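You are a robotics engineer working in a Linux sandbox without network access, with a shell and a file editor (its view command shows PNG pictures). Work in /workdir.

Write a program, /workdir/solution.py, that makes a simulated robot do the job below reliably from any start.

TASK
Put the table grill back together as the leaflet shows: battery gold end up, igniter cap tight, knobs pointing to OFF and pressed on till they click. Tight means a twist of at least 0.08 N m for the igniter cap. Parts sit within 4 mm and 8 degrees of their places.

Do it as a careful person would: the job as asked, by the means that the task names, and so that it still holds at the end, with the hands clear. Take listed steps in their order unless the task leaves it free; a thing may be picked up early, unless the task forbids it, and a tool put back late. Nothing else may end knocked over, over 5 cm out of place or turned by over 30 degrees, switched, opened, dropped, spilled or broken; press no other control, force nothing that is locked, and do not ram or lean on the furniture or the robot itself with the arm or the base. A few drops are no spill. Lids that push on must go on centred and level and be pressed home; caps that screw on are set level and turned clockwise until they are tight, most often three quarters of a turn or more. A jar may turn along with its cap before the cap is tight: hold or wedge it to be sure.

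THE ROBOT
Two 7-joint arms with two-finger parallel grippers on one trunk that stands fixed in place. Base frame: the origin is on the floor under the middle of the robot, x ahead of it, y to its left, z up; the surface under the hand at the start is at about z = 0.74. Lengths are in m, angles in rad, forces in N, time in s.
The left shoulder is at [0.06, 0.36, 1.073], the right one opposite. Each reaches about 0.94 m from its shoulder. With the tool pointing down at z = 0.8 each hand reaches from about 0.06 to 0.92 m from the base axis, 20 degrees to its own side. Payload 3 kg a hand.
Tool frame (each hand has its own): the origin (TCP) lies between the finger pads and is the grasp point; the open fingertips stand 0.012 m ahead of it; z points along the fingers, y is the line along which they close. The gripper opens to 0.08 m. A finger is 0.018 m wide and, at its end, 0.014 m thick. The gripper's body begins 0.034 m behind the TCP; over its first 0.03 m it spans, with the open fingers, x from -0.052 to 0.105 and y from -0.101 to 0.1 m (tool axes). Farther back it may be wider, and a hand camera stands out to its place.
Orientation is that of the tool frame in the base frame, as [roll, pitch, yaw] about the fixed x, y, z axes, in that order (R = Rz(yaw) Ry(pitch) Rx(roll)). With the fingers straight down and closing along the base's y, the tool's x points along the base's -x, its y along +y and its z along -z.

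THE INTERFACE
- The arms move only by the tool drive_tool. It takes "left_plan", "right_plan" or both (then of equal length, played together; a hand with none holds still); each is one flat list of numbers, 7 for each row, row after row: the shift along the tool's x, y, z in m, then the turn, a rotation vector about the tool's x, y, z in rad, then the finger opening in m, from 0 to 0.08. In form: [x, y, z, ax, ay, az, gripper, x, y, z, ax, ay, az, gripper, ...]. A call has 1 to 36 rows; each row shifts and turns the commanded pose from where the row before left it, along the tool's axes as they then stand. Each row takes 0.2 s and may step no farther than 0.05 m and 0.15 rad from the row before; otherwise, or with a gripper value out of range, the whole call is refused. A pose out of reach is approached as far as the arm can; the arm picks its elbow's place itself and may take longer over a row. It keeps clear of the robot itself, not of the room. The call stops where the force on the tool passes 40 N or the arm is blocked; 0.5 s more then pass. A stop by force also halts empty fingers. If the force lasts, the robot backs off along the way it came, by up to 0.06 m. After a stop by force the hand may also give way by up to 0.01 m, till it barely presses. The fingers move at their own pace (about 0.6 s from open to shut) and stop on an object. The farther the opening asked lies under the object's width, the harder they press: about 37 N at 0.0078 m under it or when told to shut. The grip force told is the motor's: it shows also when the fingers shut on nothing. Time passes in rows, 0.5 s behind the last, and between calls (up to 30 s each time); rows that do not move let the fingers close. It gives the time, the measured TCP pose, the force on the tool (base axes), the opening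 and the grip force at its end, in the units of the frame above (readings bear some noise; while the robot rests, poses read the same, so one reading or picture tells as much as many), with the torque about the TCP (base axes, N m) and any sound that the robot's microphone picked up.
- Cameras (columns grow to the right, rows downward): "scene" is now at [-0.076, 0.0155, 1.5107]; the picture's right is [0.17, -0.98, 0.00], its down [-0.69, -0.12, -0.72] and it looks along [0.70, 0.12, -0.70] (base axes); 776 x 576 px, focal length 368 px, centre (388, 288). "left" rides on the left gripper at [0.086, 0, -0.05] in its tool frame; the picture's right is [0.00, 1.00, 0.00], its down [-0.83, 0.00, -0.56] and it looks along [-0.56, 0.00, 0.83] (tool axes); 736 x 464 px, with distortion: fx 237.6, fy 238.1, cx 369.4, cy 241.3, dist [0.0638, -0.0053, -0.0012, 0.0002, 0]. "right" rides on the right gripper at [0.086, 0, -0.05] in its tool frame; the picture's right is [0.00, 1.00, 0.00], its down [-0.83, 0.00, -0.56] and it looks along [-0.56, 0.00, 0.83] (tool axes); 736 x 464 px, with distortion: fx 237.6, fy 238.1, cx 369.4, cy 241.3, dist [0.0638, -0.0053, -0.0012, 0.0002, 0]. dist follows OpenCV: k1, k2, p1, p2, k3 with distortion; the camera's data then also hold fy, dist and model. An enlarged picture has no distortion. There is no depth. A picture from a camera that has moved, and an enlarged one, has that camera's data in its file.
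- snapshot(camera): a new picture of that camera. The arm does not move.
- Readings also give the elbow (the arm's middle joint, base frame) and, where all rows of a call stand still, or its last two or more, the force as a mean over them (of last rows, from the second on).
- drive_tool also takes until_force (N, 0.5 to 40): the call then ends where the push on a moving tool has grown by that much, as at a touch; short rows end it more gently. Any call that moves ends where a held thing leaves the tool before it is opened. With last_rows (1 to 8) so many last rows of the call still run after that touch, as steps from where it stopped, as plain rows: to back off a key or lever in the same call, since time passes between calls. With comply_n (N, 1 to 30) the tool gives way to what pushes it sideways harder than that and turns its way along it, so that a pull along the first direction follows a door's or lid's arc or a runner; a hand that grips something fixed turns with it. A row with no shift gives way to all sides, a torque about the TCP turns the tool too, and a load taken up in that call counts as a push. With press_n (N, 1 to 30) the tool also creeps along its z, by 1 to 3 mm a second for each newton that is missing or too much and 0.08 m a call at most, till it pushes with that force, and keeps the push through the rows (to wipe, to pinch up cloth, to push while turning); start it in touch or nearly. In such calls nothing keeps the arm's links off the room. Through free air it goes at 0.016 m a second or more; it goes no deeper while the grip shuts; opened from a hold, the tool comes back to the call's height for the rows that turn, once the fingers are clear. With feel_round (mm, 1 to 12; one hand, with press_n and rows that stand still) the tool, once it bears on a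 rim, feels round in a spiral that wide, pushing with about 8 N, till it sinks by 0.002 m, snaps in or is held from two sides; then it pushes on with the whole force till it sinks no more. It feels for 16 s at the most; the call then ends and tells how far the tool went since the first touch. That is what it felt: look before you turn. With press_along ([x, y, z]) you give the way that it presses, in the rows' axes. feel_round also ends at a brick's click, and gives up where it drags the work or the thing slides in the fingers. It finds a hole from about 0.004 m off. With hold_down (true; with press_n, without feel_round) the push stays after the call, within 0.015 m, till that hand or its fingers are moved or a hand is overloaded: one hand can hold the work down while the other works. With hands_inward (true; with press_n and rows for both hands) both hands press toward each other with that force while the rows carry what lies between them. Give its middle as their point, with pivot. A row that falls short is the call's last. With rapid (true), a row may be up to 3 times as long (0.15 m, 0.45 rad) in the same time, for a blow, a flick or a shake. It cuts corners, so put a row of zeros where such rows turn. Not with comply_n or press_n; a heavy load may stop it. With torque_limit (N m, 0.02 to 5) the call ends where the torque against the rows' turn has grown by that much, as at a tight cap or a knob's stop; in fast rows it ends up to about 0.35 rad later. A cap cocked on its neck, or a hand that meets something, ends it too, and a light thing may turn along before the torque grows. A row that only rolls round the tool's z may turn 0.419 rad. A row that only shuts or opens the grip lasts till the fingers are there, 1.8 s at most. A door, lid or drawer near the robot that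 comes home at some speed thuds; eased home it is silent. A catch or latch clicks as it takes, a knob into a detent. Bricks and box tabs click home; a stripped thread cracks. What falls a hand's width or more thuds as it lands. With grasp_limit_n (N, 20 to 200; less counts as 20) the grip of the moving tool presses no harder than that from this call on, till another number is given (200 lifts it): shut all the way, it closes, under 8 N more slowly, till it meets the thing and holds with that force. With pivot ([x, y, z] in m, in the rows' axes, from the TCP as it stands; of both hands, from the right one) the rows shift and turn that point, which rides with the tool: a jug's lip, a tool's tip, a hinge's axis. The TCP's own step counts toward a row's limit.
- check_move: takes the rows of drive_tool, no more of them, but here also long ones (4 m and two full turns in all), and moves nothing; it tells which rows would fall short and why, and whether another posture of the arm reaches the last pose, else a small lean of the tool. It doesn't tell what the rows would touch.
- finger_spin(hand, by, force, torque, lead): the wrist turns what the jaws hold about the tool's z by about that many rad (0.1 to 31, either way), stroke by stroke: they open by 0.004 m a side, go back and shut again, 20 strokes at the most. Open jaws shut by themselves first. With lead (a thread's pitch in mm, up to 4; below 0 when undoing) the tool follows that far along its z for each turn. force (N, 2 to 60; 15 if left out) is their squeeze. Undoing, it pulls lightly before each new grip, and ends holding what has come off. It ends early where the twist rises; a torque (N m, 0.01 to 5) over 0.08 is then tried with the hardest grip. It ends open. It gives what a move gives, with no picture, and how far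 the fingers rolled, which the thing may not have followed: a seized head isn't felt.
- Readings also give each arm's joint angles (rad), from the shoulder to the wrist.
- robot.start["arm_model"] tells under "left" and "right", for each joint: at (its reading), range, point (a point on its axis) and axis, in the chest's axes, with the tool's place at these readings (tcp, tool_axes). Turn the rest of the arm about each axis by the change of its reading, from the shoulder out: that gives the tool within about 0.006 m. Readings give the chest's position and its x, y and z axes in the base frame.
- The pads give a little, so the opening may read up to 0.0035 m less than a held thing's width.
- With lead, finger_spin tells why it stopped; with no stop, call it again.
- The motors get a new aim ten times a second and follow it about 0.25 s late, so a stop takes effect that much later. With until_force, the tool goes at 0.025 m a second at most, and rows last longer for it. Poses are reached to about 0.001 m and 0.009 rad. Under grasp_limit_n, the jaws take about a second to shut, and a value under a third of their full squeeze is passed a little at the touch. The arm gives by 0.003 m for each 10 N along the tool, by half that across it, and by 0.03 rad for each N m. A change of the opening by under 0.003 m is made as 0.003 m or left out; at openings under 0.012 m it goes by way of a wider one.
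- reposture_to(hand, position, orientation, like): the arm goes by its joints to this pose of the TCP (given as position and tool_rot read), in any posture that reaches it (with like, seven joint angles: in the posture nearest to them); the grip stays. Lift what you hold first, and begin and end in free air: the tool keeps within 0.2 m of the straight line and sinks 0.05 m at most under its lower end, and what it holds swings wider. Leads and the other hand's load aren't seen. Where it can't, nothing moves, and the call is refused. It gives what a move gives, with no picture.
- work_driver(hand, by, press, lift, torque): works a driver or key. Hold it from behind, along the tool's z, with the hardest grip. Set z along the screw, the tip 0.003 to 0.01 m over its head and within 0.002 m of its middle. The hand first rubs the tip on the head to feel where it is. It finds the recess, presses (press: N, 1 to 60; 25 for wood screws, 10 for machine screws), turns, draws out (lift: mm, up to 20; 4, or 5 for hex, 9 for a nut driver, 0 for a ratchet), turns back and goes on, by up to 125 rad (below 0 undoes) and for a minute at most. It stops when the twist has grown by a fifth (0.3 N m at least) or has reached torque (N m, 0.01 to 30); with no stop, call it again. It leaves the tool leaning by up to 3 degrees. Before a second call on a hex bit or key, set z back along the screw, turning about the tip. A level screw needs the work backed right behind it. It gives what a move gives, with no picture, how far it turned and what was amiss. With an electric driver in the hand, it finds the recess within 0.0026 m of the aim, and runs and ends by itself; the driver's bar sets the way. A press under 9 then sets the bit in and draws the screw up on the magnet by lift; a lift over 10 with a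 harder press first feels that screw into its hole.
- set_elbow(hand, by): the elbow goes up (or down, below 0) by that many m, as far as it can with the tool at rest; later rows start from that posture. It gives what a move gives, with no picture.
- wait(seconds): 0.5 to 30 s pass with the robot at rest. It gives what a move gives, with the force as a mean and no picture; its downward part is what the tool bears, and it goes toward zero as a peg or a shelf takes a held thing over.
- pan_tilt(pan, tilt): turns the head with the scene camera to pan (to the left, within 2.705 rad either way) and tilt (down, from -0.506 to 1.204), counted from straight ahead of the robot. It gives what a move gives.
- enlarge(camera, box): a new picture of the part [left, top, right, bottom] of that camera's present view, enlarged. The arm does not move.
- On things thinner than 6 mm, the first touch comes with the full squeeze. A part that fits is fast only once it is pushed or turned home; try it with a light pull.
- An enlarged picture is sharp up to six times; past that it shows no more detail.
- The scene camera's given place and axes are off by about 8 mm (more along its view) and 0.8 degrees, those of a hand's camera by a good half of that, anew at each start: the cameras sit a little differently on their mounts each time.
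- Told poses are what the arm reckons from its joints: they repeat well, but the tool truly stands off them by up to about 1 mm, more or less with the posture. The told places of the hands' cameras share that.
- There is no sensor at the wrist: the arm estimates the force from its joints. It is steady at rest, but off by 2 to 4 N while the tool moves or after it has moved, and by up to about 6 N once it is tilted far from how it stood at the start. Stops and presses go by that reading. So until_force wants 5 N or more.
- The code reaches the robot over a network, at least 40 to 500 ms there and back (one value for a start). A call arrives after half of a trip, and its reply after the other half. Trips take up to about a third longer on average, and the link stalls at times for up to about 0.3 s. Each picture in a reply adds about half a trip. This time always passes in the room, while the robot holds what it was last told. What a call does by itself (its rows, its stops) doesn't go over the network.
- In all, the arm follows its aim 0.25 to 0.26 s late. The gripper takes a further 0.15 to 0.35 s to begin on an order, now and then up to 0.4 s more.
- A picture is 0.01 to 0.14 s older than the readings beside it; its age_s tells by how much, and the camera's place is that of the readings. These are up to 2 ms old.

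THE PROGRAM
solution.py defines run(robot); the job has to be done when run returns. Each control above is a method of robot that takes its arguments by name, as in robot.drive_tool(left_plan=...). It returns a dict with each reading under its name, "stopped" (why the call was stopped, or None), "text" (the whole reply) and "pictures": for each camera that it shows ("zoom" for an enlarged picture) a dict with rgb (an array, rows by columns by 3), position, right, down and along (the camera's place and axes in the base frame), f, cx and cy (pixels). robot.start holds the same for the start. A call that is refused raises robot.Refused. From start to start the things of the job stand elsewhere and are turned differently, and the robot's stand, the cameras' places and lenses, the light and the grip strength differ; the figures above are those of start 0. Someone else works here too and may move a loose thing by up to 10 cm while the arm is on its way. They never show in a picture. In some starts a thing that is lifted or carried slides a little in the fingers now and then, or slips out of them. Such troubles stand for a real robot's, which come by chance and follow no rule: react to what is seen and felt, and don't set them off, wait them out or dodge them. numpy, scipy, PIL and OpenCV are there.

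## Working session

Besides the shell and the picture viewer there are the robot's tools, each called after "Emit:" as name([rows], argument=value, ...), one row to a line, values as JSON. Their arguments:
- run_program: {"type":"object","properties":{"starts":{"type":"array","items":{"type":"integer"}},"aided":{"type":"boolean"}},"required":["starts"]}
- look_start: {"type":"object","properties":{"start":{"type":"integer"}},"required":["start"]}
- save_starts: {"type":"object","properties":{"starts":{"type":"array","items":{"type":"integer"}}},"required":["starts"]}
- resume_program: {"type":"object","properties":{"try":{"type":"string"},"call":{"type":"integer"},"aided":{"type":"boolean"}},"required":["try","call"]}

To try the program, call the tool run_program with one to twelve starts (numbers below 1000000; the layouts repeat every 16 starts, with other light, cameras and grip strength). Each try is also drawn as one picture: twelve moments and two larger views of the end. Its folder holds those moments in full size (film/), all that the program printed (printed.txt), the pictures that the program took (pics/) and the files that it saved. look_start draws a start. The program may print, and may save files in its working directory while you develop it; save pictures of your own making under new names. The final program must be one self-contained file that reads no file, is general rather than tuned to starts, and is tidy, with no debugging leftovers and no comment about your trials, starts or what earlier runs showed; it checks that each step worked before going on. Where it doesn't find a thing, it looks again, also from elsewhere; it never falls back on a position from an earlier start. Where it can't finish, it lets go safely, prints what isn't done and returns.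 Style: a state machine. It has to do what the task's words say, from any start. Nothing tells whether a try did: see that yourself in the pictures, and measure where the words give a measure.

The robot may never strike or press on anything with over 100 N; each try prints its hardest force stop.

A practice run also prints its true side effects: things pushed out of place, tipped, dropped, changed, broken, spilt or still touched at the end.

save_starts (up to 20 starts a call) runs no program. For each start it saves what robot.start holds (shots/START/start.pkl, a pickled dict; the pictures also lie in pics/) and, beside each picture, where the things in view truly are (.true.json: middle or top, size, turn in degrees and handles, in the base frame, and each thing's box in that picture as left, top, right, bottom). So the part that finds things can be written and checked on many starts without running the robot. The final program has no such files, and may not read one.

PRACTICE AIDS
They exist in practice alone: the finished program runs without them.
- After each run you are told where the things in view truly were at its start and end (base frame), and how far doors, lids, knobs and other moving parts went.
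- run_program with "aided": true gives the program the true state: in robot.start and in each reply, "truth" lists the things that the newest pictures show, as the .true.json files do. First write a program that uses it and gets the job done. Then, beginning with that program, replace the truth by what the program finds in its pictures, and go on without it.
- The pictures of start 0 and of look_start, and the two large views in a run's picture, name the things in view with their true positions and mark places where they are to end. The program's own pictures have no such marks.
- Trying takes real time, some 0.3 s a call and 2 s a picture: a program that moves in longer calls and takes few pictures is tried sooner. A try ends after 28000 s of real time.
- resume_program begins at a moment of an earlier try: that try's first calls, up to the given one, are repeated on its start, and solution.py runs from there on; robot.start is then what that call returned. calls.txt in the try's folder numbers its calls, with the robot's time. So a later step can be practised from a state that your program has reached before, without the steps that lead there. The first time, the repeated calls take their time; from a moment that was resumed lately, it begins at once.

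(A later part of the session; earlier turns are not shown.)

```bash
cd /workdir && wc -l src/*.py dev/*.py && cat src/10_geometry.py src/20_shapes.py
```

```text
   218 src/10_geometry.py
    99 src/20_shapes.py
   118 src/25_kinds.py
   188 src/30_vision.py
   162 src/35_finder.py
   355 src/40_planner.py
   119 src/50_robot.py
   373 src/60_job.py
    15 dev/build.py
    18 dev/e1.py
    20 dev/e2.py
    28 dev/e3.py
    35 dev/e4.py
    44 dev/e5.py
    34 dev/e6.py
     5 dev/ed.py
    51 dev/explib.py
    85 dev/hooks.py
    24 dev/lg.py
     6 dev/lib.py
    46 dev/m_grill.py
    18 dev/m_knob.py
    43 dev/m_new.py
    24 dev/m_pad.py
    44 dev/m_parts.py
    19 dev/m_right.py
    57 dev/meas.py
    15 dev/mont.py
    13 dev/rl.py
     9 dev/sf.py
    65 dev/shapefit.py
    16 dev/t3.py
    18 dev/t_cal.py
    26 dev/t_col.py
    20 dev/t_cup.py
    20 dev/t_err.py
    21 dev/t_find.py
     8 dev/t_geo.py
    27 dev/t_hard.py
    17 dev/t_no.py
    25 dev/t_plan.py
    25 dev/t_re.py
     8 dev/t_truth.py
  2581 total
import functools
import itertools
import math
from dataclasses import dataclass, field, replace

import cv2
import numpy as np
from scipy import ndimage
from scipy.optimize import least_squares
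from scipy.spatial.transform import Rotation

MM = 0.001
DEG = math.pi / 180
TABLE_Z = 0.74
TABLE, STEEL, BEIGE, BLUE, BLACK, GOLD, RED, GREEN, WOOD, OTHER, TAKEN = range(11)


# ---------------------------------------------------------------- frames

def frame(place=(0, 0, 0), yaw=0.0, pitch=0.0, roll=0.0):
    """A 4 x 4 pose."""
    pose = np.eye(4)
    pose[:3, :3] = Rotation.from_euler("xyz", [roll, pitch, yaw]).as_matrix()
    pose[:3, 3] = place
    return pose


def nudge(twist):
    """The pose of a shift (three numbers) and a rotation vector (three more)."""
    pose = np.eye(4)
    pose[:3, :3] = Rotation.from_rotvec(twist[3:]).as_matrix()
    pose[:3, 3] = twist[:3]
    return pose


def twist_of(pose):
    return np.r_[pose[:3, 3], Rotation.from_matrix(pose[:3, :3]).as_rotvec()]


def inv(pose):
    return np.linalg.inv(pose)


def apply(pose, points):
    return np.asarray(points) @ pose[:3, :3].T + pose[:3, 3]


def shifted(pose, x=0.0, y=0.0, z=0.0):
    """The pose moved along the axes of the frame that it is given in."""
    moved = pose.copy()
    moved[:3, 3] += (x, y, z)
    return moved


def yaw_of(pose):
    return math.atan2(pose[1, 0], pose[0, 0])


def tilt_of(pose):
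    return math.acos(np.clip(pose[2, 2], -1, 1))


def wrap(angle):
    return (angle + math.pi) % (2 * math.pi) - math.pi


def unit(vectors):
    return vectors / (np.linalg.norm(vectors, axis=-1, keepdims=True) + 1e-12)


def apart(a, b):
    """Distance and angle between two poses."""
    twist = twist_of(inv(a) @ b)
    return np.linalg.norm(twist[:3]), np.linalg.norm(twist[3:])


# ---------------------------------------------------------------- shapes (written in mm)

class Solid:
    """A convex body through a stack of outlines with equally many corners.

    traced says which edges pictures are matched with ("all", "top", "outline" or "none"), weight how much they count.
    """

    def __init__(self, rings, colour=STEEL, traced="all", weight=1.0):
        rings = np.array(rings, float) * MM
        self.colour, self.traced, self.weight, (self.levels, self.count) = colour, traced, weight, rings.shape[:2]
        self.corners = rings.reshape(-1, 3)
        self.middle = self.corners.mean(0)
        self.radius = np.linalg.norm(self.corners - self.middle, axis=1).max()
        low, high = rings[:-1], rings[1:]
        sides = np.cross(np.roll(low, -1, 1) - high, np.roll(high, -1, 1) - low).reshape(-1, 3)
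        ends = [np.cross(ring, np.roll(ring, -1, 0)).sum(0) for ring in rings[[0, -1]]]
        normals, anchors = unit(np.vstack([sides, ends])), np.vstack([*low, rings[0, 0], rings[-1, 0]])
        self.normals = normals * np.sign(((anchors - self.middle) * normals).sum(1))[:, None]
        self.offsets = (self.normals * anchors).sum(1)

    def edges(self):
        """Each traced edge as its two corners and its two faces."""
        n, top = self.count, self.levels - 1
        levels = {"none": [], "top": [top]}.get(self.traced, range(self.levels))
        for level, i in itertools.product(levels, range(n)):
            here = level * n + i
            yield here, level * n + (i + 1) % n, here - n if level else -2, here if level < top else -1
            if level < top:
                yield here, here + n, here, level * n + (i - 1) % n

    def surface(self, spacing):
        """Points all over the body, and the normals there."""
        rings, n = self.corners.reshape(self.levels, self.count, 3), self.count
        patches = [(rings[level, [i, (i + 1) % n]], rings[level + 1, [i, (i + 1) % n]], level * n + i)
                   for level in range(self.levels - 1) for i in range(n)]
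        patches += [(rings[level, [i, i + 1]], rings[level, [n - 1 - i, n - 2 - i]], face)
                    for level, face in ((0, -2), (-1, -1)) for i in range((n - 1) // 2)]
        points, normals = [], []
        for near, far, face in patches:
            rails = np.linspace(near, far, 1 + math.ceil(np.linalg.norm(far - near, axis=1).max() / spacing))
            width = np.linalg.norm(rails[:, 1] - rails[:, 0], axis=1).max()
            points.append(np.linspace(rails[:, 0], rails[:, 1], 1 + math.ceil(width / spacing)).reshape(-1, 3))
            normals.append(np.tile(self.normals[face], (len(points[-1]), 1)))
        points, normals = np.vstack(points), np.vstack(normals)
        kept = np.unique(np.rint(np.c_[points / (0.6 * spacing), normals]), axis=0, return_index=True)[1]
        return points[kept], normals[kept]

    def contains(self, points):
        return (points @ self.normals.T < self.offsets).all(1)

    def hides(self, points, eye):
        """Which of the points lie behind this body, seen from the eye."""
        rays, hidden = eye - points, np.zeros(len(points), bool)
        near = np.linalg.norm(np.cross(unit(rays), self.middle - points), axis=1) < self.radius
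        rate = rays[near] @ self.normals.T + 1e-15
        cross = (self.offsets - 0.08 * MM - points[near] @ self.normals.T) / rate
        enter = np.where(rate < 0, cross, 0).max(1, initial=0)
        hidden[near] = enter < np.where(rate > 0, cross, 1).min(1, initial=1)
        return hidden


def oblong(length, width, z, x=0.0, y=0.0, corner=0.0):
    """A level outline, with round corners if a radius is given."""
    points = []
    for quarter, (sx, sy) in enumerate([(1, 1), (-1, 1), (-1, -1), (1, -1)]):
        for angle in np.linspace(quarter, quarter + 1, 6 if corner else 1) * math.pi / 2:
            points.append([x + sx * (length / 2 - corner) + corner * math.cos(angle),
                           y + sy * (width / 2 - corner) + corner * math.sin(angle), z])
    return np.array(points)


def circle(radius, z, x=0.0, y=0.0, count=32):
    angles = np.arange(count) * 2 * math.pi / count
    return np.c_[x + radius * np.cos(angles), y + radius * np.sin(angles), np.full(count, z)]


def box(x0, x1, y0, y1, z0, z1, colour=STEEL, traced="all"):
    return Solid([oblong(abs(x1 - x0), abs(y1 - y0), z, (x0 + x1) / 2, (y0 + y1) / 2) for z in (z0, z1)],
                 colour, traced)


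def post(profile, colour=STEEL, traced="all", x=0.0, y=0.0, count=32):
    """An upright round body from pairs of radius and height."""
    return Solid([circle(radius, z, x, y, count) for radius, z in profile], colour, traced)


def rod(profile, y, z, count, weight):
    """A round body along x from pairs of radius and x."""
    return Solid([circle(radius, x, y, z, count)[:, [2, 0, 1]] for radius, x in profile], STEEL, "outline", weight)


class Shape:
    """A thing made of solids, with sample points along its edges."""

    def __init__(self, solids, spacing=1.5):
        self.solids = solids
        self.corners = np.vstack([solid.corners for solid in solids])
        rows, first = [], 0
        for number, solid in enumerate(solids):
            for a, b, face, other in solid.edges():
                n, m = solid.normals[face], solid.normals[other]
                sharp = n @ m < 0.9 and solid.traced != "outline"
                count = max(1, round(np.linalg.norm(solid.corners[a] - solid.corners[b]) / MM / spacing * solid.weight))
                rows += [[first + a, first + b, (k + 0.5) / count, sharp, number, *n, *m] for k in range(count)]
            first += len(solid.corners)
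        self.rows = np.array(rows).reshape(-1, 11)
        points, n, m = self.samples()[0], self.rows[:, 5:8], self.rows[:, 8:]
        free = np.ones(len(points), bool)
        for number, solid in enumerate(solids):
            for side in (n + m, n - m, m - n):
                free &= ~solid.contains(points + 0.15 * MM * unit(side)) | (self.rows[:, 4] == number)
        self.rows = self.rows[free]
        self.points, self.along = self.samples()
        self.low, self.high = self.corners.min(0), self.corners.max(0)
        self.middle = (self.low + self.high) / 2

    def samples(self):
        a, b = (self.corners[self.rows[:, k].astype(int)] for k in (0, 1))
        return a + (b - a) * self.rows[:, 2:3], unit(b - a)

    @functools.cache
    def surface(self, spacing):
        """Points all over the thing, with their normals and colours."""
        parts = [solid.surface(spacing) for solid in self.solids]
        colours = [np.full(len(points), solid.colour) for solid, (points, _) in zip(self.solids, parts)]
        return *map(np.vstack, zip(*parts)), np.concatenate(colours)

    def hides(self, points, eye):
        hidden = np.zeros(len(points), bool)
        for solid in self.solids:
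            hidden[~hidden] = solid.hides(points[~hidden], eye)
        return hidden

    def seen_from(self, eye):
        """The numbers of the samples that show as edges from there."""
        rays = unit(eye - self.points)
        a, b = (rays * self.rows[:, 5:8]).sum(1), (rays * self.rows[:, 8:]).sum(1)
        shown = (a * b < 0) | ((self.rows[:, 3] > 0) & (np.minimum(a, b) > 0.12))
        index = np.flatnonzero(shown & (np.abs((rays * self.along).sum(1)) < 0.96))
        return index[~self.hides(self.points[index], eye)]



# ---------------------------------------------------------------- the grill, its parts and the hand

PANEL_X, STEM_Y, BAY_X, BAY_Y, POCKET = -85.8, 76.0, 38.0, 56.6, 38.47


def chamfered(x0, x1, y0, y1, z0, z1, dx=0.0, dy=0.0, traced="all"):
    """A wall whose top is cut back by dx at the side x1 and by dy at the side y1."""
    cut_x, cut_y = x1 - math.copysign(dx, x1 - x0), y1 - math.copysign(dy, y1 - y0)
    return Solid([oblong(abs(x - x0), abs(y - y0), z, (x0 + x) / 2, (y0 + y) / 2)
                  for x, y, z in ((x1, y1, z0), (x1, y1, z1 - 3), (cut_x, cut_y, z1))], STEEL, traced)


def grill_shape():
    """The origin lies on the table under the middle; x points to the back, where OFF is."""
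    solids = [box(-121.5, -46, -115.2, 115.2, 10, 59.6, traced="top"),
              box(-46, 122, -115.9, 115.9, 10, 28, traced="none"),
              box(-11, 87, -21.3, 21.3, 28, 31.9, traced="top"),
              post([(11, 59.8), (11, 71.8)], BLACK, x=PANEL_X),
              post([(9.1, 71.8), (9.1, 72)], BLACK, "top", x=PANEL_X)]
    for side in (1, -1):
        y = side * STEM_Y
        solids += [chamfered(-46, 122, side * 115.9, side * 111.9, 28, 97, dy=1.7, traced="top"),
                   post([(8, 59.6), (8, 61)], BLACK, "top", PANEL_X, y),
                   post([(3.1, 61), (3.1, 69.6), (2.05, 71.6)], GOLD, "outline", PANEL_X, y, 16),
                   Solid([[[-68.5, y, z], [-63, y - 2.6, z], [-63, y + 2.6, z]] for z in (59.6, 59.9)], RED, "top")]
    for outer, wall, edge, notch in ((-46, -42, -31.9, 10.75), (122, 118, 107.9, 5.85)):
        solids += [chamfered(outer, wall, -115.9, 115.9, 28, 97, dx=1.7, traced="top"),
                   box(wall, edge, -17.9, 17.9, 82.1, 87.5), box(wall, edge, -1.4, 1.4, 87.5, 96, traced="none")]
        for side in (1, -1):
            solids += [box(wall, edge, side * 93.9, side * 111.9, 82.1, 87.5)]
            solids += [chamfered(wall, edge, side * y0, side * y1, 28, top, dy=2) for y0, y1, top in (
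                (26.7, 30.6, 62.5), (86.6, 82.6, 62.5), (30.6, BAY_Y - notch, 54.6), (82.6, BAY_Y + notch, 54.6))]
    return Shape(solids, 2.0)


def tray_shape():
    solids = [box(-78.5, 78.5, -25, 25, 0, 4, BLUE, "outline")]
    solids += [box(-78.5, 78.5, side * 21.7, side * 25, 4, 11.7, BLUE) for side in (1, -1)]
    return Shape(solids + [box(k * POCKET - 1.55, k * POCKET + 1.55, -21.7, 21.7, 4, 11.7, BLUE) for k in range(-2, 3)])


def briquette_shape():
    body = Solid([oblong(30, 37.5, 0), oblong(33, 40.8, 3.3), oblong(33, 40.8, 17.2), oblong(18.3, 24.5, 23.5)], BEIGE)
    return Shape([body] + [post([(1.8, 23.5), (1.8, 23.7)], BLACK, "top", x, y, 12)
                           for x in (4, -4) for y in (6, -6)], 1.0)


def grate_shape():
    """The handle is on the side -y."""
    solids = [box(-35, 35, -51.2, -45.8, 19.4, 33.4)]
    for end in (1, -1):
        solids += [box(end * 71.6, end * 78.4, -53.8, 53.8, 0, 5.8),
                   box(end * 30, end * 35, -51.2, -45.8, 6, 19.4, traced="none")]
    return Shape(solids + [rod([(1.8, -72), (1.8, 72)], (k - 3.5) * 13.86, 5.1, 12, 0.3) for k in range(8)])


GRILL_SHAPE, TRAY_SHAPE, BRIQUETTE_SHAPE, GRATE_SHAPE = grill_shape(), tray_shape(), briquette_shape(), grate_shape()
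LEAFLET_SHAPE = Shape([Solid([oblong(1, 420, 3), oblong(1, 420, 257, 159)], STEEL, "outline")], 4.0)
CUP_SHAPE = Shape([Solid([oblong(89.7, 35.8, z, corner=4.4) for z in (0, 21.6)], traced="top"),
                   Solid([oblong(86.8, 33.3, z, corner=3.1) for z in (21.6, 21.8)], traced="top")])
BURNER_SHAPE = Shape([box(-78.3, -56.6, -9.7, 9.7, 0, 20.6, GOLD), box(65.5, 78.4, -4.8, 4.8, 0, 14.6),
                      rod([(8.9, -56.6), (8.9, 60.5), (6.8, 65.5)], 0, 11.9, 24, 0.6)])
BATTERY_SHAPE = Shape([post([(7, 0), (7, 34.2)], GREEN, "outline"), post([(7, 34.5), (7, 49.2)], GOLD),
                       post([(2.6, 49.2), (2.6, 50.7)], count=16)], 1.0)
HOLDER_SHAPE = Shape([box(-22.4, 22.4, -22.4, 22.4, 0, 19.7, WOOD)])
CAP_SHAPE = Shape([post([(15.45, 0), (15.45, 25.8), (14, 28.9)], BLACK), post([(9, 29.1), (8.55, 32)], RED)], 1.0)
KNOB_SHAPE = Shape([post([(17, 0), (17, 11.6)], BLACK), box(1.9, 15.3, -2.15, 2.15, 27.2, 27.4, traced="top"),
                    Solid([oblong(31.4, 11, 11.6, corner=1), oblong(31.4, 11, 26.2, corner=1),
                           oblong(29.4, 9, 27.2, corner=0.3)], BLACK, "outline")], 1.0)


@functools.cache
def hand_shape(opening):
    """The palm and the fingers at an opening (mm), in the tool's axes. Only the black pads are traced."""
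    solids = [Solid([oblong(37, 200, -34), oblong(43, 203, -40), oblong(64, 204, -100)], traced="none")]
    for side in (1, -1):
        for colour, rings in ((BLACK, [(17.4, 0, 9.4, 9.9), (17.4, 0, 9.4, -5.3)]),
                              (STEEL, [(16.4, 9.9, 14, 9.9), (16.4, 9.9, 15.5, -5)]),
                              (STEEL, [(17.4, 8.2, 15.5, -5), (21, 17, 26, -23)]),
                              (STEEL, [(21, 17, 26, -23), (21, 17, 26, -34)])):
            solids.append(Solid([oblong(width, outer - inner, z, 0, side * (opening + inner + outer) / 2)
                                 for width, inner, outer, z in rings], colour, "all" if colour == BLACK else "none"))
    return Shape(solids, 1.0)


@functools.cache
def hand_hull(opening):
    """Points, with normals, on the room that the hand needs at an opening (mm)."""
    camera = [(95, -43), (113, -69), (87, -88), (68, -60)]
    finger = [(17.6, 0, 14.2, 13.4), (21, 4, 25.4, -23), (21, 4, 26, -34)]
    parts = [Solid([oblong(width, outer - inner, z, 0, side * (opening + inner + outer) / 2)
                    for width, inner, outer, z in finger]).surface(3 * MM) for side in (1, -1)]
    parts += [solid.surface(6 * MM) for solid in (
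        Solid([oblong(38, 203, -32.3), oblong(46, 206, -40), oblong(68, 208, -100)]), box(-55, -26, -21, 21, -82, -43),
        box(25, 80, -12, 12, -90, -64), Solid([[[x, y, z] for x, z in camera] for y in (-16, 16)]))]
    parts.append(post([(50, -100), (95, -118), (95, -165)], count=16).surface(15 * MM))
    return tuple(map(np.vstack, zip(*parts)))
```

```bash
cd /workdir && cat src/25_kinds.py src/30_vision.py
```

```text
# ---------------------------------------------------------------- how the parts are held and where they go

FINGERS_DOWN = np.diag([-1.0, 1.0, -1.0])
TIP = 12.4 * MM


def tool_pose(place, heading=0.0, roll=0.0, lean=0.0):
    """Fingers down and closing along y; then leant about that line (tips forward), rolled and turned."""
    pose = frame(place)
    pose[:3, :3] = Rotation.from_euler("ZXY", [heading, roll, -lean]).as_matrix() @ FINGERS_DOWN
    return pose


@dataclass(eq=False)
class Grip:
    pose: np.ndarray  # of the tool, in the part's axes
    width: float
    opening: float
    cost: float


@dataclass(eq=False)
class Kind:
    name: str
    shape: Shape
    colour: int  # by which it is spotted
    turns: int = 1  # it is the same again after this share of a full turn
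    grips: list = field(default_factory=list)
    tops: list = field(default_factory=list)  # spots (mm) by which fingertips can slide it along
    entry: float = 0.0  # this far over its seat it first meets its guides
    drop: float = 0.0  # it may be let go this far over its seat
    makeshifts: list = field(default_factory=list)  # grips for when none of the proper ones will do
    rests: list = field(default_factory=lambda: [np.eye(4)])  # how it can lie on the table, upright first

    def likes(self, pose):
        """The poses that are as good as this one."""
        return [pose @ frame(yaw=2 * math.pi * k / self.turns) for k in range(self.turns)]


@dataclass(eq=False)
class Thing:
    kind: Kind
    pose: np.ndarray


def corners_of(thing):
    return apply(thing.pose, thing.kind.shape.corners)


def bodies(things):
    return [(thing.kind.shape, thing.pose) for thing in things]


def grips(width, floor, yaws=(0,), offsets=(0,), leans=range(-35, 36, 5), y=0.0, balance=0.0, cost=0.0):
    """Grips across a width (mm) with the fingers' lowest corner at the height floor, offset along the part's x."""
    made = []
    for yaw, offset, lean, gap in itertools.product(yaws, offsets, leans, (6, 3.5)):
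        sine = math.sin(lean * DEG)
        tips = frame([offset * MM, y * MM, 0], yaw * DEG) @ tool_pose(
            [8 * sine * MM, 0, (floor + 9 * abs(sine)) * MM], lean=lean * DEG)
        made.append(Grip(tips @ frame([0, 0, -TIP]), width * MM, max(width + 2 * gap, 13) * MM,
                         cost + (lean / 30) ** 2 + ((offset - balance) / 45) ** 2 + 0.4 * (gap < 6)))
    return made


def rolled(upright, height, angle):
    """The same grips, also rolled both ways round a tube that lies along x at that height (mm)."""
    axis = frame([0, 0, height * MM])
    return [Grip(axis @ frame(roll=roll) @ inv(axis) @ grip.pose, grip.width, grip.opening, grip.cost + abs(roll))
            for grip in upright for roll in (0, angle * DEG, -angle * DEG)]


STEEP = (-55, -50, -45, -40, 40, 45, 50, 55)
GRILL = Kind("grill", GRILL_SHAPE, STEEL)
LEAFLET = Kind("leaflet", LEAFLET_SHAPE, STEEL)
HOLDER = Kind("battery holder", HOLDER_SHAPE, WOOD, 4)
CUP = Kind("grease cup", CUP_SHAPE, STEEL, 2, grips(35.8, 8, offsets=range(-30, 31, 10)), [], 4 * MM, 12 * MM,
           rolled(grips(41, 12, offsets=(-38, -30, 30, 38)), 15, 12))
BURNER = Kind("burner", BURNER_SHAPE, GOLD, 1,
              rolled(grips(17.9, 6.5, (0, 180), range(-42, 29, 14), balance=-10), 11.3, 8), [], 23 * MM, 19 * MM,
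              grips(19.4, 6, (0, 180), (-66,)))
TRAY = Kind("tray", TRAY_SHAPE, BLUE, 2, grips(49.8, 2, offsets=range(-60, 61, 15)),
            [(k * POCKET, 0, 4) for k in (-1.5, -0.5, 0.5, 1.5)], 8 * MM, 6 * MM)
BRIQUETTE = Kind("briquette", BRIQUETTE_SHAPE, BEIGE, 2,
                 grips(40.9, 7, offsets=(-8, 0, 8)) + grips(33.1, 7, (90,), cost=0.5), [], 8 * MM, 4.5 * MM,
                 [grip for yaw in range(0, 180, 10)
                  for grip in grips(np.abs(frame(yaw=yaw * DEG)[0, :2]) @ (40.9, 33.1), 7, (yaw,), cost=0.5)])
GRATE = Kind("grate", GRATE_SHAPE, STEEL, 1, grips(5.2, 17, (0, 180), range(-24, 25, 12), y=-48.6),
             [(0, 14, 7.1), (55, 14, 7.1), (-55, 14, 7.1)], 10 * MM, 2 * MM)
BATTERY = Kind("battery", BATTERY_SHAPE, GOLD, 24, grips(14, 37), [], 39 * MM, 15 * MM, [], [frame([0, 0, 4 * MM])])
CAP = Kind("igniter cap", CAP_SHAPE, BLACK, 24, grips(30.9, 13), [], 11 * MM)
KNOB = Kind("knob", KNOB_SHAPE, BLACK, 1, grips(11, 13, (0, 180)), [], 10 * MM, 0,
            grips(34, 2.5, range(0, 360, 15), cost=0.5))
RAKE_GRIPS = [grip for grip in grips(5.2, 17, (0, 180), (-24, 24), range(-50, 51, 5), y=-48.6)
              if grip.pose[0, 2] * np.sign(grip.pose[0, 3]) < -0.2]


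@dataclass(eq=False)
class Seat:
    kind: Kind
    pose: np.ndarray  # in the axes of the grill, or of the part on the seat that it lies in
    within: "Seat" = None
    thing: Thing = None


def leaflet_seats():
    """Every part's place, in the order of the leaflet's steps."""
    def seat(kind, x, y, z, yaw=0.0, within=None):
        return Seat(kind, frame(np.array([x, y, z]) * MM, yaw), within)

    trays = [seat(TRAY, BAY_X, y, 54.8) for y in (BAY_Y, -BAY_Y)]
    return [seat(CUP, BAY_X, 0, 28), seat(BURNER, BAY_X, BAY_Y, 31), seat(BURNER, BAY_X, -BAY_Y, 31), *trays,
            *[seat(BRIQUETTE, (k - 1.5) * POCKET, 0, 4, within=tray) for tray in trays for k in range(4)],
            seat(GRATE, BAY_X, BAY_Y, 87.8, math.pi), seat(GRATE, BAY_X, -BAY_Y, 87.8),
            seat(BATTERY, PANEL_X, 0, 33.5), seat(CAP, PANEL_X, 0, 60),
            seat(KNOB, PANEL_X, STEM_Y, 61.5), seat(KNOB, PANEL_X, -STEM_Y, 61.5)]

# ---------------------------------------------------------------- pictures

class View:
    """An enlarged picture (they have no distortion), the pose of its camera, and the hand that blocks part of it."""

    def __init__(self, picture, mount=np.eye(4)):
        self.rgb, self.hand, self.blockers = np.asarray(picture["rgb"]), None, []
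        self.f, self.centre = picture["f"], np.array([picture["cx"], picture["cy"]]) - 0.5
        self.size = np.array(self.rgb.shape[1::-1])
        self.told = camera_pose(picture)
        self.pose = self.told @ mount
        self.tone = cv2.GaussianBlur(np.log(self.rgb.astype(np.float32) + 25), (0, 0), 1.0)

    def edge_gaps(self):
        """For each of eight directions, how far each pixel lies from an edge that faces that way."""
        dx, dy = (cv2.Sobel(self.tone, cv2.CV_32F, *order, scale=500) for order in ((1, 0), (0, 1)))
        strongest = (dx ** 2 + dy ** 2).argmax(2)[..., None]
        dx, dy = (np.take_along_axis(slope, strongest, 2)[..., 0] for slope in (dx, dy))
        edges = cv2.Canny(dx.astype(np.int16), dy.astype(np.int16), 50, 90, L2gradient=True) > 0
        sector = np.arctan2(dy, dx) * 8 / math.pi
        return np.array([cv2.distanceTransform(np.uint8(~edges | (np.abs((sector - k + 4) % 8 - 4) > 1.1)),
                                               cv2.DIST_L2, 3) for k in range(8)])

    def project(self, points):
        local = apply(inv(self.pose), points)
        return self.centre + self.f * local[..., :2] / np.maximum(local[..., 2:], 1e-3)

    def inside(self, pixels, border=0):
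        return ((pixels > border) & (pixels < self.size - 1 - border)).all(-1)

    def ground(self, pixels, z):
        """Where the rays through these pixels meet the height z."""
        pixels = np.atleast_2d(pixels)
        rays = np.c_[(pixels - self.centre) / self.f, np.ones(len(pixels))] @ self.pose[:3, :3].T
        return self.pose[:3, 3] + rays * ((z - self.pose[2, 3]) / np.minimum(rays[:, 2:], -1e-3))

    def scale(self, points):
        """Pixels per metre at a point, or at each of several."""
        return self.f / np.maximum(apply(inv(self.pose), points)[..., 2], 0.02)


def camera_pose(picture):
    pose = np.eye(4)
    pose[:3, :3] = Rotation.from_matrix(np.array([picture[k] for k in ("right", "down", "along")]).T).as_matrix()
    pose[:3, 3] = picture["position"]
    return pose


class Trace:
    """The visible edge samples of a shape in a view, to be matched with the picture's edges."""

    def __init__(self, view, shape, pose, blockers=(), most=900):
        self.view, eye = view, view.pose[:3, 3]
        index = shape.seen_from(apply(inv(pose), eye))
        index = index[view.inside(view.project(apply(pose, shape.points[index])), 4)]
        for other, place in [*blockers, *view.blockers]:
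            points = apply(inv(place) @ pose, shape.points[index])
            index = index[~other.hides(points, apply(inv(place), eye))]
        self.index = index[np.linspace(0, len(index) - 1, min(most, len(index))).astype(int)]
        self.points, self.along = shape.points[self.index], shape.along[self.index]
        self.scale = view.scale(apply(pose, self.points))

    def scan(self, pose, reach):
        """Contrast peaks across each edge, up to reach pixels to both sides."""
        self.pixels = self.view.project(apply(pose, self.points))
        tangent = unit(self.view.project(apply(pose, self.points + MM * self.along)) - self.pixels)
        self.normal = tangent[:, ::-1] * [1, -1]
        steps, profile = np.arange(-math.ceil(reach) - 2, math.ceil(reach) + 3), 0
        for slide in (-3, -1, 1, 3):
            spots = (self.pixels + slide * tangent)[:, None] + steps[:, None] * self.normal[:, None]
            profile = profile + cv2.remap(self.view.tone, spots.astype(np.float32), None, cv2.INTER_LINEAR,
                                          borderMode=cv2.BORDER_REPLICATE) / 4
        slope = np.linalg.norm(np.gradient(profile, axis=1), axis=2)
        before, after = np.roll(slope, 1, 1), np.roll(slope, -1, 1)
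        peak = (slope > before) & (slope >= after)
        peak[:, [0, -1]] = False
        self.fine = steps + np.where(peak, 0.5 * (after - before) / (2 * slope - before - after + 1e-9), 0)
        self.peaks = np.where(peak, slope ** 2 / (slope ** 2 + 0.035 ** 2), 0)

    def match(self, pose, reach):
        """Ties each sample to the likeliest edge of the picture within reach (m)."""
        reach = np.maximum(reach * self.scale, 2.0)[:, None]
        self.scan(pose, reach.max())
        best = (self.peaks * np.exp(-2 * (self.fine / reach) ** 2)).argmax(1)
        rows = np.arange(len(best))
        self.weight = self.peaks[rows, best]
        self.found = self.pixels + self.fine[rows, best][:, None] * self.normal

    def misses(self, pose):
        """How far (m) each sample lies from the edge that it is tied to."""
        return ((self.view.project(apply(pose, self.points)) - self.found) * self.normal).sum(1) / self.scale

    def hits(self, pose):
        """Which of the samples lie on a clear edge."""
        limit = np.maximum(0.4 * MM, 1.2 / self.scale)
        self.match(pose, 2 * limit)
        return (np.abs(self.misses(pose)) < limit) & (self.weight > 0.2)

    def linearise(self, pose, nudged, size):
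        """Notes how the samples move toward each of some poses, a small share (size) of the way out."""
        self.scan(pose, 0)
        self.rates = np.array([self.view.project(apply(other, self.points)) - self.pixels for other in nudged]) / size
        return (self.rates * self.normal).sum(2)

    def scores(self, grid, blur):
        """How near to edges the samples lie, for each mix (a row of the grid) of those moves."""
        sector = np.rint(np.arctan2(*self.normal.T[::-1]) * 8 / math.pi).astype(int) % 8
        u, v = (np.clip(self.pixels[:, k] + grid @ self.rates[..., k] + 0.5, 0, self.view.size[k] - 1).astype(int)
                for k in (0, 1))
        return np.exp(-0.5 * (self.view.edge_gaps[sector, v, u] / blur) ** 2).sum(1)


def traces_of(views, shape, pose, blockers, most):
    traces = [Trace(view, shape, pose, blockers, most // len(views)) for view in views]
    return [trace for trace in traces if len(trace.index) >= 25]


def search(traces, pose, pivot, spans):
    """The best pose within some shifts and turns (spans, along the axes of the pivot frame), coarse to fine."""
    def moved(twist):
        return pivot @ nudge(twist) @ inv(pivot) @ pose

    axes = np.diag(spans)[spans > 0]
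    across = np.hstack([trace.linearise(pose, [moved(1e-3 * axis) for axis in axes], 1e-3) for trace in traces])
    sweeps = np.sqrt(np.mean(across ** 2, axis=1)) + 1e-6
    step = finest = max(0.3 * MM * max(trace.scale.mean() for trace in traces), 0.8)
    while np.prod(2 * np.ceil(sweeps / step) + 1) > 16000:
        step *= 1.15
    counts = np.ceil(sweeps / step).astype(int)
    grid, cell = np.array(list(itertools.product(*[np.linspace(-1, 1, 2 * n + 1) for n in counts]))), 1 / counts
    while True:
        scores = sum(trace.scores(grid, 0.6 * (step + finest)) for trace in traces) / across.shape[1]
        grid = grid[np.argsort(0.01 * (grid ** 2).sum(1) - scores)[:40]]
        if step <= finest:
            return moved(grid[0] @ axes)
        step, cell = step / 2, cell / 2
        around = np.array(list(itertools.product((-1, 0, 1), repeat=len(axes)))) * cell
        grid = np.unique((grid[:, None] + around).reshape(-1, len(axes)).round(6), axis=0)


def settle(views, shape, pose, guess, play, blockers, pivot):
    """Draws a pose onto the nearest edges, held to the guess by springs as soft as the play."""
    def moved(values):
        return pivot @ nudge(values @ np.diag(play)[play > 0]) @ inv(pivot) @ guess

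    def misses(pose):
        return np.concatenate([trace.misses(pose) for trace in traces])

    values = twist_of(inv(pivot) @ pose @ inv(guess) @ pivot)[play > 0] / play[play > 0]
    traces, springs = traces_of(views, shape, pose, blockers, 900), np.eye(len(values))
    if not traces:
        return pose, 0.0
    for reach in (1.4 * MM, 0.9 * MM, 0.6 * MM):
        for trace in traces:
            trace.match(pose, reach)
        weight, scale = np.hstack([(trace.weight, trace.scale) for trace in traces])
        blur = np.maximum(reach / 4, 0.6 / scale)
        for _ in range(4):
            now = misses(pose)
            rates = np.array([misses(moved(values + 0.01 * axis)) - now for axis in springs]) / 0.01
            pulls = rates * weight / (1 + (now / blur) ** 2) / (4 * blur) ** 2
            values = values - np.linalg.solve(pulls @ rates.T + springs, pulls @ now + values)
            pose = moved(values)
    return pose, float(np.concatenate([trace.hits(pose) for trace in traces]).mean())


def likeliest(fits):
    """Of fits in the order of how likely they were beforehand, a later one wins only if it is clearly better."""
    return functools.reduce(lambda best, other: other if other[1] > best[1] + 0.05 else best, fits)


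def fit(views, shape, guess, spans, slack=np.zeros(6), blockers=(), pivot=None):
    """Fits a shape to some pictures. Returns the pose and the share of its edges that were found.

    spans are the shifts and turns that are searched; slack is the play left in the other directions.
    """
    spans, pose = np.array(spans, float), guess
    pivot = frame(apply(guess, shape.middle)) if pivot is None else pivot
    for part in (1, 0.2) if spans[3:].max() > 0.1 else (1,):
        traces = traces_of(views, shape, pose, blockers, 300)
        if not traces:
            return guess, 0.0
        pose = search(traces, pose, pose @ inv(guess) @ pivot, part * spans)
    play = np.maximum(spans, slack)
    return likeliest([settle(views, shape, guess, guess, np.minimum(play, [MM] * 3 + [0.02] * 3), blockers, pivot),
                      settle(views, shape, pose, guess, play, blockers, pivot)])
```

```bash
cd /workdir && cat src/35_finder.py src/50_robot.py
```

```text
# ---------------------------------------------------------------- spotting things by their colours

# Logarithms of red / green, green / blue and green, less those of the table: the mean and the spread.
HUES = np.array([[[0.00, 0.00, -0.05], [0.08, 0.05, 0.45]],  # TABLE
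                 [[-0.42, -0.13, 0.45], [0.08, 0.05, 0.42]],  # STEEL
                 [[-0.36, -0.01, 0.60], [0.07, 0.04, 0.35]],  # BEIGE
                 [[-0.60, -0.35, -0.45], [0.12, 0.07, 0.35]],  # BLUE
                 [[-0.33, -0.14, -0.85], [0.16, 0.06, 0.30]],  # BLACK
                 [[-0.05, 0.78, -0.10], [0.22, 0.20, 0.50]],  # GOLD
                 [[0.57, -0.07, -0.40], [0.18, 0.08, 0.35]],  # RED
                 [[-0.85, 0.22, -0.30], [0.20, 0.10, 0.35]],  # GREEN
                 [[-0.17, 0.22, 0.00], [0.08, 0.06, 0.35]]], np.float32)  # WOOD


def hues_of(rgb):
    tone = np.log(rgb.astype(np.float32) + 12)
    return np.dstack([tone[..., 0] - tone[..., 1], tone[..., 1] - tone[..., 2], tone[..., 1]])


class Chart:
    """A reduced copy of a view, with the odds of each colour at each pixel."""

    def __init__(self, view, zoom=0.5):
        self.view, self.zoom = view, zoom
        hues = hues_of(cv2.resize(view.rgb, None, fx=zoom, fy=zoom, interpolation=cv2.INTER_AREA))
        wood = (np.abs(hues[..., 0] - 0.48) < 0.2) & (np.abs(hues[..., 1] - 0.14) < 0.17)
        hues -= np.median(hues[wood], axis=0) if wood.mean() > 0.03 else (0.45, 0.15, 4.6)
        odds = np.array([(1 + (((hues - mean) / spread) ** 2).sum(2) / 6) ** -5 for mean, spread in HUES])
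        self.odds = odds / (odds.sum(0) + 2e-5)
        self.open = np.ones(hues.shape[:2], np.float32)

    def project(self, points):
        return (self.view.project(points) + 0.5) * self.zoom - 0.5

    def ground(self, pixels, z):
        return self.view.ground((np.asarray(pixels) + 0.5) / self.zoom - 0.5, z)

    def paint(self, canvas, shape, pose, corner=(0, 0)):
        eye = apply(inv(pose), self.view.pose[:3, 3])
        for solid in sorted(shape.solids, key=lambda solid: -np.linalg.norm(solid.middle - eye) - solid.radius):
            pixels = np.clip(self.project(apply(pose, solid.corners)) - corner, -9999, 9999)
            cv2.fillConvexPoly(canvas, cv2.convexHull(np.int32(8 * pixels)), solid.colour, shift=3)
        return canvas

    def cover(self, shape, pose, rim=2):
        """Marks the pixels of a known thing as explained."""
        drawn = self.paint(np.zeros(self.open.shape, np.uint8), shape, pose)
        self.open[cv2.dilate(drawn, None, iterations=rim) > 0] = 0

    def confine(self, outline):
        """Marks all pixels beyond the table as explained."""
        rows, columns = np.indices(self.open.shape)
        places = self.ground(np.c_[columns.ravel(), rows.ravel()], TABLE_Z)[:, :2]
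        for a, b in zip(outline, np.roll(outline, -1, 0)):
            across = (b - a)[::-1] * [1, -1]
            self.open *= ((places - a) @ across * ((outline.mean(0) - a) @ across) > 0).reshape(self.open.shape)

    def match(self, shape, pose, reach):
        """Shifts a pose by up to reach (m) to where the colours agree best. Returns it with its score."""
        middle = apply(pose, shape.middle)
        scale = self.view.scale(middle) * self.zoom
        rim, reach = max(2, round(4 * MM * scale)), round(reach * scale)
        pixels = self.project(apply(pose, shape.corners))
        low, high = np.floor(pixels.min(0)).astype(int) - rim, np.ceil(pixels.max(0)).astype(int) + rim
        if (high - low > 2 * self.view.size * self.zoom).any():
            return pose, 0.0
        drawn = self.paint(np.zeros((high - low)[::-1], np.uint8), shape, pose, low)
        halo = (cv2.dilate(drawn, None, iterations=rim) > 0) & (drawn == 0)

        def under(layer, mask):
            window = cv2.warpAffine(layer * self.open, np.c_[np.eye(2), reach - low], tuple(high - low + 2 * reach))
            return cv2.matchTemplate(window, mask.astype(np.float32), cv2.TM_CCORR)

        def mean(layer, mask):
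            return under(layer, mask) / (0.9 * under(1, mask) + 0.1 * mask.sum() + 1e-3)

        colours, areas = np.unique(drawn[drawn > 0], return_counts=True)
        scores = sum(share * mean(0.6 * self.odds[colour] + 0.4 * (1 - self.odds[TABLE]), drawn == colour)
                     for colour, share in zip(colours, np.sqrt(areas) / np.sqrt(areas).sum()))
        scores -= 0.7 * mean(0.6 * self.odds[colours[areas.argmax()]] + 0.4 * (1 - self.odds[TABLE]), halo)
        _, score, _, shift = cv2.minMaxLoc(scores)
        return shifted(pose, *self.ground(self.project(middle) + shift - reach, middle[2])[0] - middle), score

    def table_outline(self):
        """The table's top, as a polygon in the base frame."""
        mask = cv2.morphologyEx(np.uint8(self.odds[TABLE] > 0.7), cv2.MORPH_OPEN, np.ones((5, 5)))
        contour = max(cv2.findContours(mask, cv2.RETR_EXTERNAL, cv2.CHAIN_APPROX_SIMPLE)[0], key=cv2.contourArea)
        corners = cv2.approxPolyDP(cv2.convexHull(contour), 1.5, True)[:, 0]
        top, underside = (np.float32(self.ground(corners, z)[:, :2]) for z in (TABLE_Z, TABLE_Z - 0.03))
        return cv2.intersectConvexConvex(top, underside)[1].reshape(-1, 2)


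def within(outline, place):
    """How far a place lies inside a polygon."""
    return cv2.pointPolygonTest(outline, (float(place[0]), float(place[1])), True)


def identify(chart, kind, pixel, blockers, rests, spans):
    """The best pose of a kind whose spotting colour shows at a pixel: its worth, the pose, and its two scores."""
    points, _, colours = kind.shape.surface(6 * MM)
    mark = points[colours == kind.colour]
    reach = 0.3 * np.ptp(mark, axis=0).max() + 5 * MM
    pitch = min(0.35, 14 * MM / np.ptp(points, axis=0).max()) if kind.shape.high[2] < 0.08 else 0.2
    trials = []
    for rest in rests:
        sweep = 2 * math.pi / (kind.turns if abs(rest[2, 2]) > 0.99 else 1)
        for yaw in np.linspace(0, sweep, math.ceil(sweep / pitch), endpoint=False):
            pose = frame([0, 0, TABLE_Z], yaw) @ rest
            anchor = apply(pose, mark.mean(0))
            trials.append(chart.match(kind.shape, shifted(pose, *chart.ground(pixel, anchor[2])[0] - anchor), reach))
    trials.sort(key=lambda trial: -trial[1])
    if trials[0][1] < 0.3:
        return 0.0, None, 0.0, 0.0

    def refined(pose, wide):
        turn = 0 if kind.turns > 4 and abs(pose[2, 2]) > 0.99 else pitch
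        pose, support = fit([chart.view], kind.shape, pose, [*wide * np.array(spans), 0, 0, turn], blockers=blockers)
        score = chart.match(kind.shape, pose, 0)[1]
        return score + support, pose, score, support

    results = [refined(pose, 1) for pose, score in trials[:4] if score > trials[0][1] - 0.12]
    best = max(results, key=lambda result: result[0])[1]
    results += [refined(best @ frame(yaw=yaw), 2) for yaw in ((0, math.pi) if kind.turns == 1 else (0,))]
    return max(results, key=lambda result: result[0])


def spot(chart, wanted, known, outline, spans=(0.006, 0.006, 0), tipped=False):
    """Finds things of the wanted kinds (a list with repeats) among the unexplained pixels of a chart."""
    found, wanted = [], list(wanted)
    chart.confine(outline)
    for thing in known:
        chart.cover(thing.kind.shape, thing.pose)
    scale = chart.view.scale(chart.view.ground(chart.view.size / 2, TABLE_Z)[0]) * chart.zoom
    for colour in (BLUE, GOLD, WOOD, BEIGE, BLACK, STEEL):
        untried = np.ones_like(chart.open)
        for _ in range(len(wanted) + 6):
            kinds = [kind for kind in dict.fromkeys(wanted) if kind.colour == colour]
            if not kinds:
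                break
            size = min(min((kind.shape.high - kind.shape.low)[:2]) for kind in kinds) * scale
            density = cv2.GaussianBlur(chart.odds[colour] * chart.open, (0, 0), 0.3 * size) * untried
            _, peak, _, pixel = cv2.minMaxLoc(density)
            if peak < 0.2:
                break
            blockers = [(thing.kind.shape, thing.pose) for thing in known + found]
            results = {kind: identify(chart, kind, pixel, blockers, kind.rests if tipped else kind.rests[:1], spans)
                       for kind in kinds}
            kind = max(kinds, key=lambda kind: results[kind][0])
            worth, pose, score, support = results[kind]
            LOG.append((kind.name, round(peak, 2), round(score, 2), round(support, 2), pose is not None and pose[:2, 3].round(3).tolist()))  #DEV
            if worth < 1.2 or support < 0.6:
                cv2.circle(untried, pixel, round(0.6 * size), 0, -1)
                continue
            chart.cover(kind.shape, pose)
            if chart.view.inside(chart.view.project(apply(pose, kind.shape.points))).mean() > 0.9:
                found.append(Thing(kind, pose))
                found[-1].log = LOG.pop()  #DEV
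                wanted.remove(kind)
    return found
LOG=[]  #DEV


# ---------------------------------------------------------------- the robot

class Trouble(Exception):
    """A step has not gone as it should."""


class Link:
    """The robot's controls, and its newest readings."""

    def __init__(self, robot):
        self.robot, self.readings = robot, robot.start

    def call(self, control, **arguments):
        try:
            reply = getattr(self.robot, control)(**arguments)
        except self.robot.Refused as refusal:
            raise Trouble(f"{control} was refused: {refusal}") from None
        if "left_position" in reply:
            self.readings = reply
        return reply


class Camera:
    """mount is the step from where the robot says that the camera is to where it truly is."""

    def __init__(self, link, name, carrier=frame):
        self.link, self.name, self.carrier, self.mount = link, name, carrier, np.eye(4)
        self.lens = link.robot.start["pictures"][name]
        self.bracket = inv(carrier()) @ camera_pose(self.lens)

    def look(self, points, margin=0.0):
        """An enlarged picture of some points, with a margin (m) round them."""
        size = np.array(np.shape(self.lens["rgb"])[1::-1])
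        local = apply(inv(self.carrier() @ self.bracket @ self.mount), points)
        rays = np.vstack([(local[:, :2] + shift) / np.maximum(local[:, 2:], 0.02) for shift in (margin, -margin)])
        spread = 1 + self.lens.get("dist", [0])[0] * (rays ** 2).sum(1, keepdims=True)
        pixels = np.clip(self.lens["f"] * rays * spread + [self.lens["cx"], self.lens["cy"]], 0, size)
        half = size / 2 * max(*np.ptp(pixels, axis=0) / size, 0.2)
        middle = np.clip((pixels.min(0) + pixels.max(0)) / 2, half, size - half)
        reply = self.link.call("enlarge", camera=self.name, box=[round(v) for v in (*middle - half, *middle + half)])
        return View(reply["pictures"]["zoom"], self.mount)


class Hand:
    def __init__(self, link, name):
        self.link, self.name, self.opening = link, name, 0.08
        self.camera = Camera(link, name, lambda: self.pose)
        self.home = tool_pose([0.45, 0.52 * SIDES[name], 1.15])

    def reading(self, what):
        return self.link.readings[f"{self.name}_{what}"]

    @property
    def pose(self):
        return frame(self.reading("position"), *self.reading("tool_rot")[::-1])

    @property
    def width(self):
        return self.reading("gripper_width")

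    @property
    def body(self):
        return hand_shape(round(self.width / MM)), self.pose

    def look(self, points, margin=0.0):
        self.link.call("wait", seconds=0.5)
        return self.camera.look(points, margin)

    def drive(self, rows, **options):
        """Plays rows, in as many calls as they need. Returns whether they ran to their end."""
        for first in range(0, len(rows), 36):
            plan = {f"{self.name}_plan": [float(value) for row in rows[first:first + 36] for value in row]}
            if self.link.call("drive_tool", **plan, **options)["stopped"]:
                return False
        return True

    def move(self, *poses, step=0.04, turn=0.14, opening=None, **options):
        """Goes straight from pose to pose. A new opening holds from the first of them on."""
        here, rows = self.pose, []
        for pose in poses:
            twist = twist_of(inv(here) @ pose)
            count = max(1, math.ceil(max(np.divide(apart(here, pose), (step, turn)))))
            rows += [[*twist_of(inv(nudge(twist * k / count)) @ nudge(twist * (k + 1) / count)), self.opening]
                     for k in range(count)]
            here, self.opening = pose, self.opening if opening is None else opening
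        return self.drive(rows, **options)

    def stay(self, rows=1, **options):
        return self.drive([[0] * 6 + [self.opening]] * rows, **options)

    def set_jaws(self, opening, **options):
        self.opening = min(opening, 0.08)
        self.stay(**options)

    def press(self, force, **options):
        """Pushes straight down. Returns whether that made something click."""
        self.stay(10, press_n=force, press_along=[float(v) for v in -self.pose[2, :3]], **options)
        return any(sound in self.link.readings["text"].partition("heard:")[2] for sound in ("snap", "click"))

    def lift(self, height, step=0.015):
        return self.move(shifted(self.pose, z=height), step=step)

    def sink(self, target, *stages):
        """Moves over a pose and comes down by way of some heights above it, but stops at a touch."""
        ahead = [shifted(target, z=max(self.pose[2, 3] - target[2, 3], stages[0]))]
        for height in stages:
            if not self.move(*ahead, shifted(target, z=height), step=(5 if ahead else 2) * MM, until_force=8):
                return False
            ahead = []
        return True

    def travel(self, target, relief, opening=None, load=None):
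        """Goes to a pose through free air. Returns whether it got there."""
        poses = route(self.name, self.pose, target, max(self.width, opening or 0), relief, load)
        self.move(*poses, opening=opening)
        distance, angle = apart(self.pose, target)
        return distance < 0.012 and angle < 0.05
```

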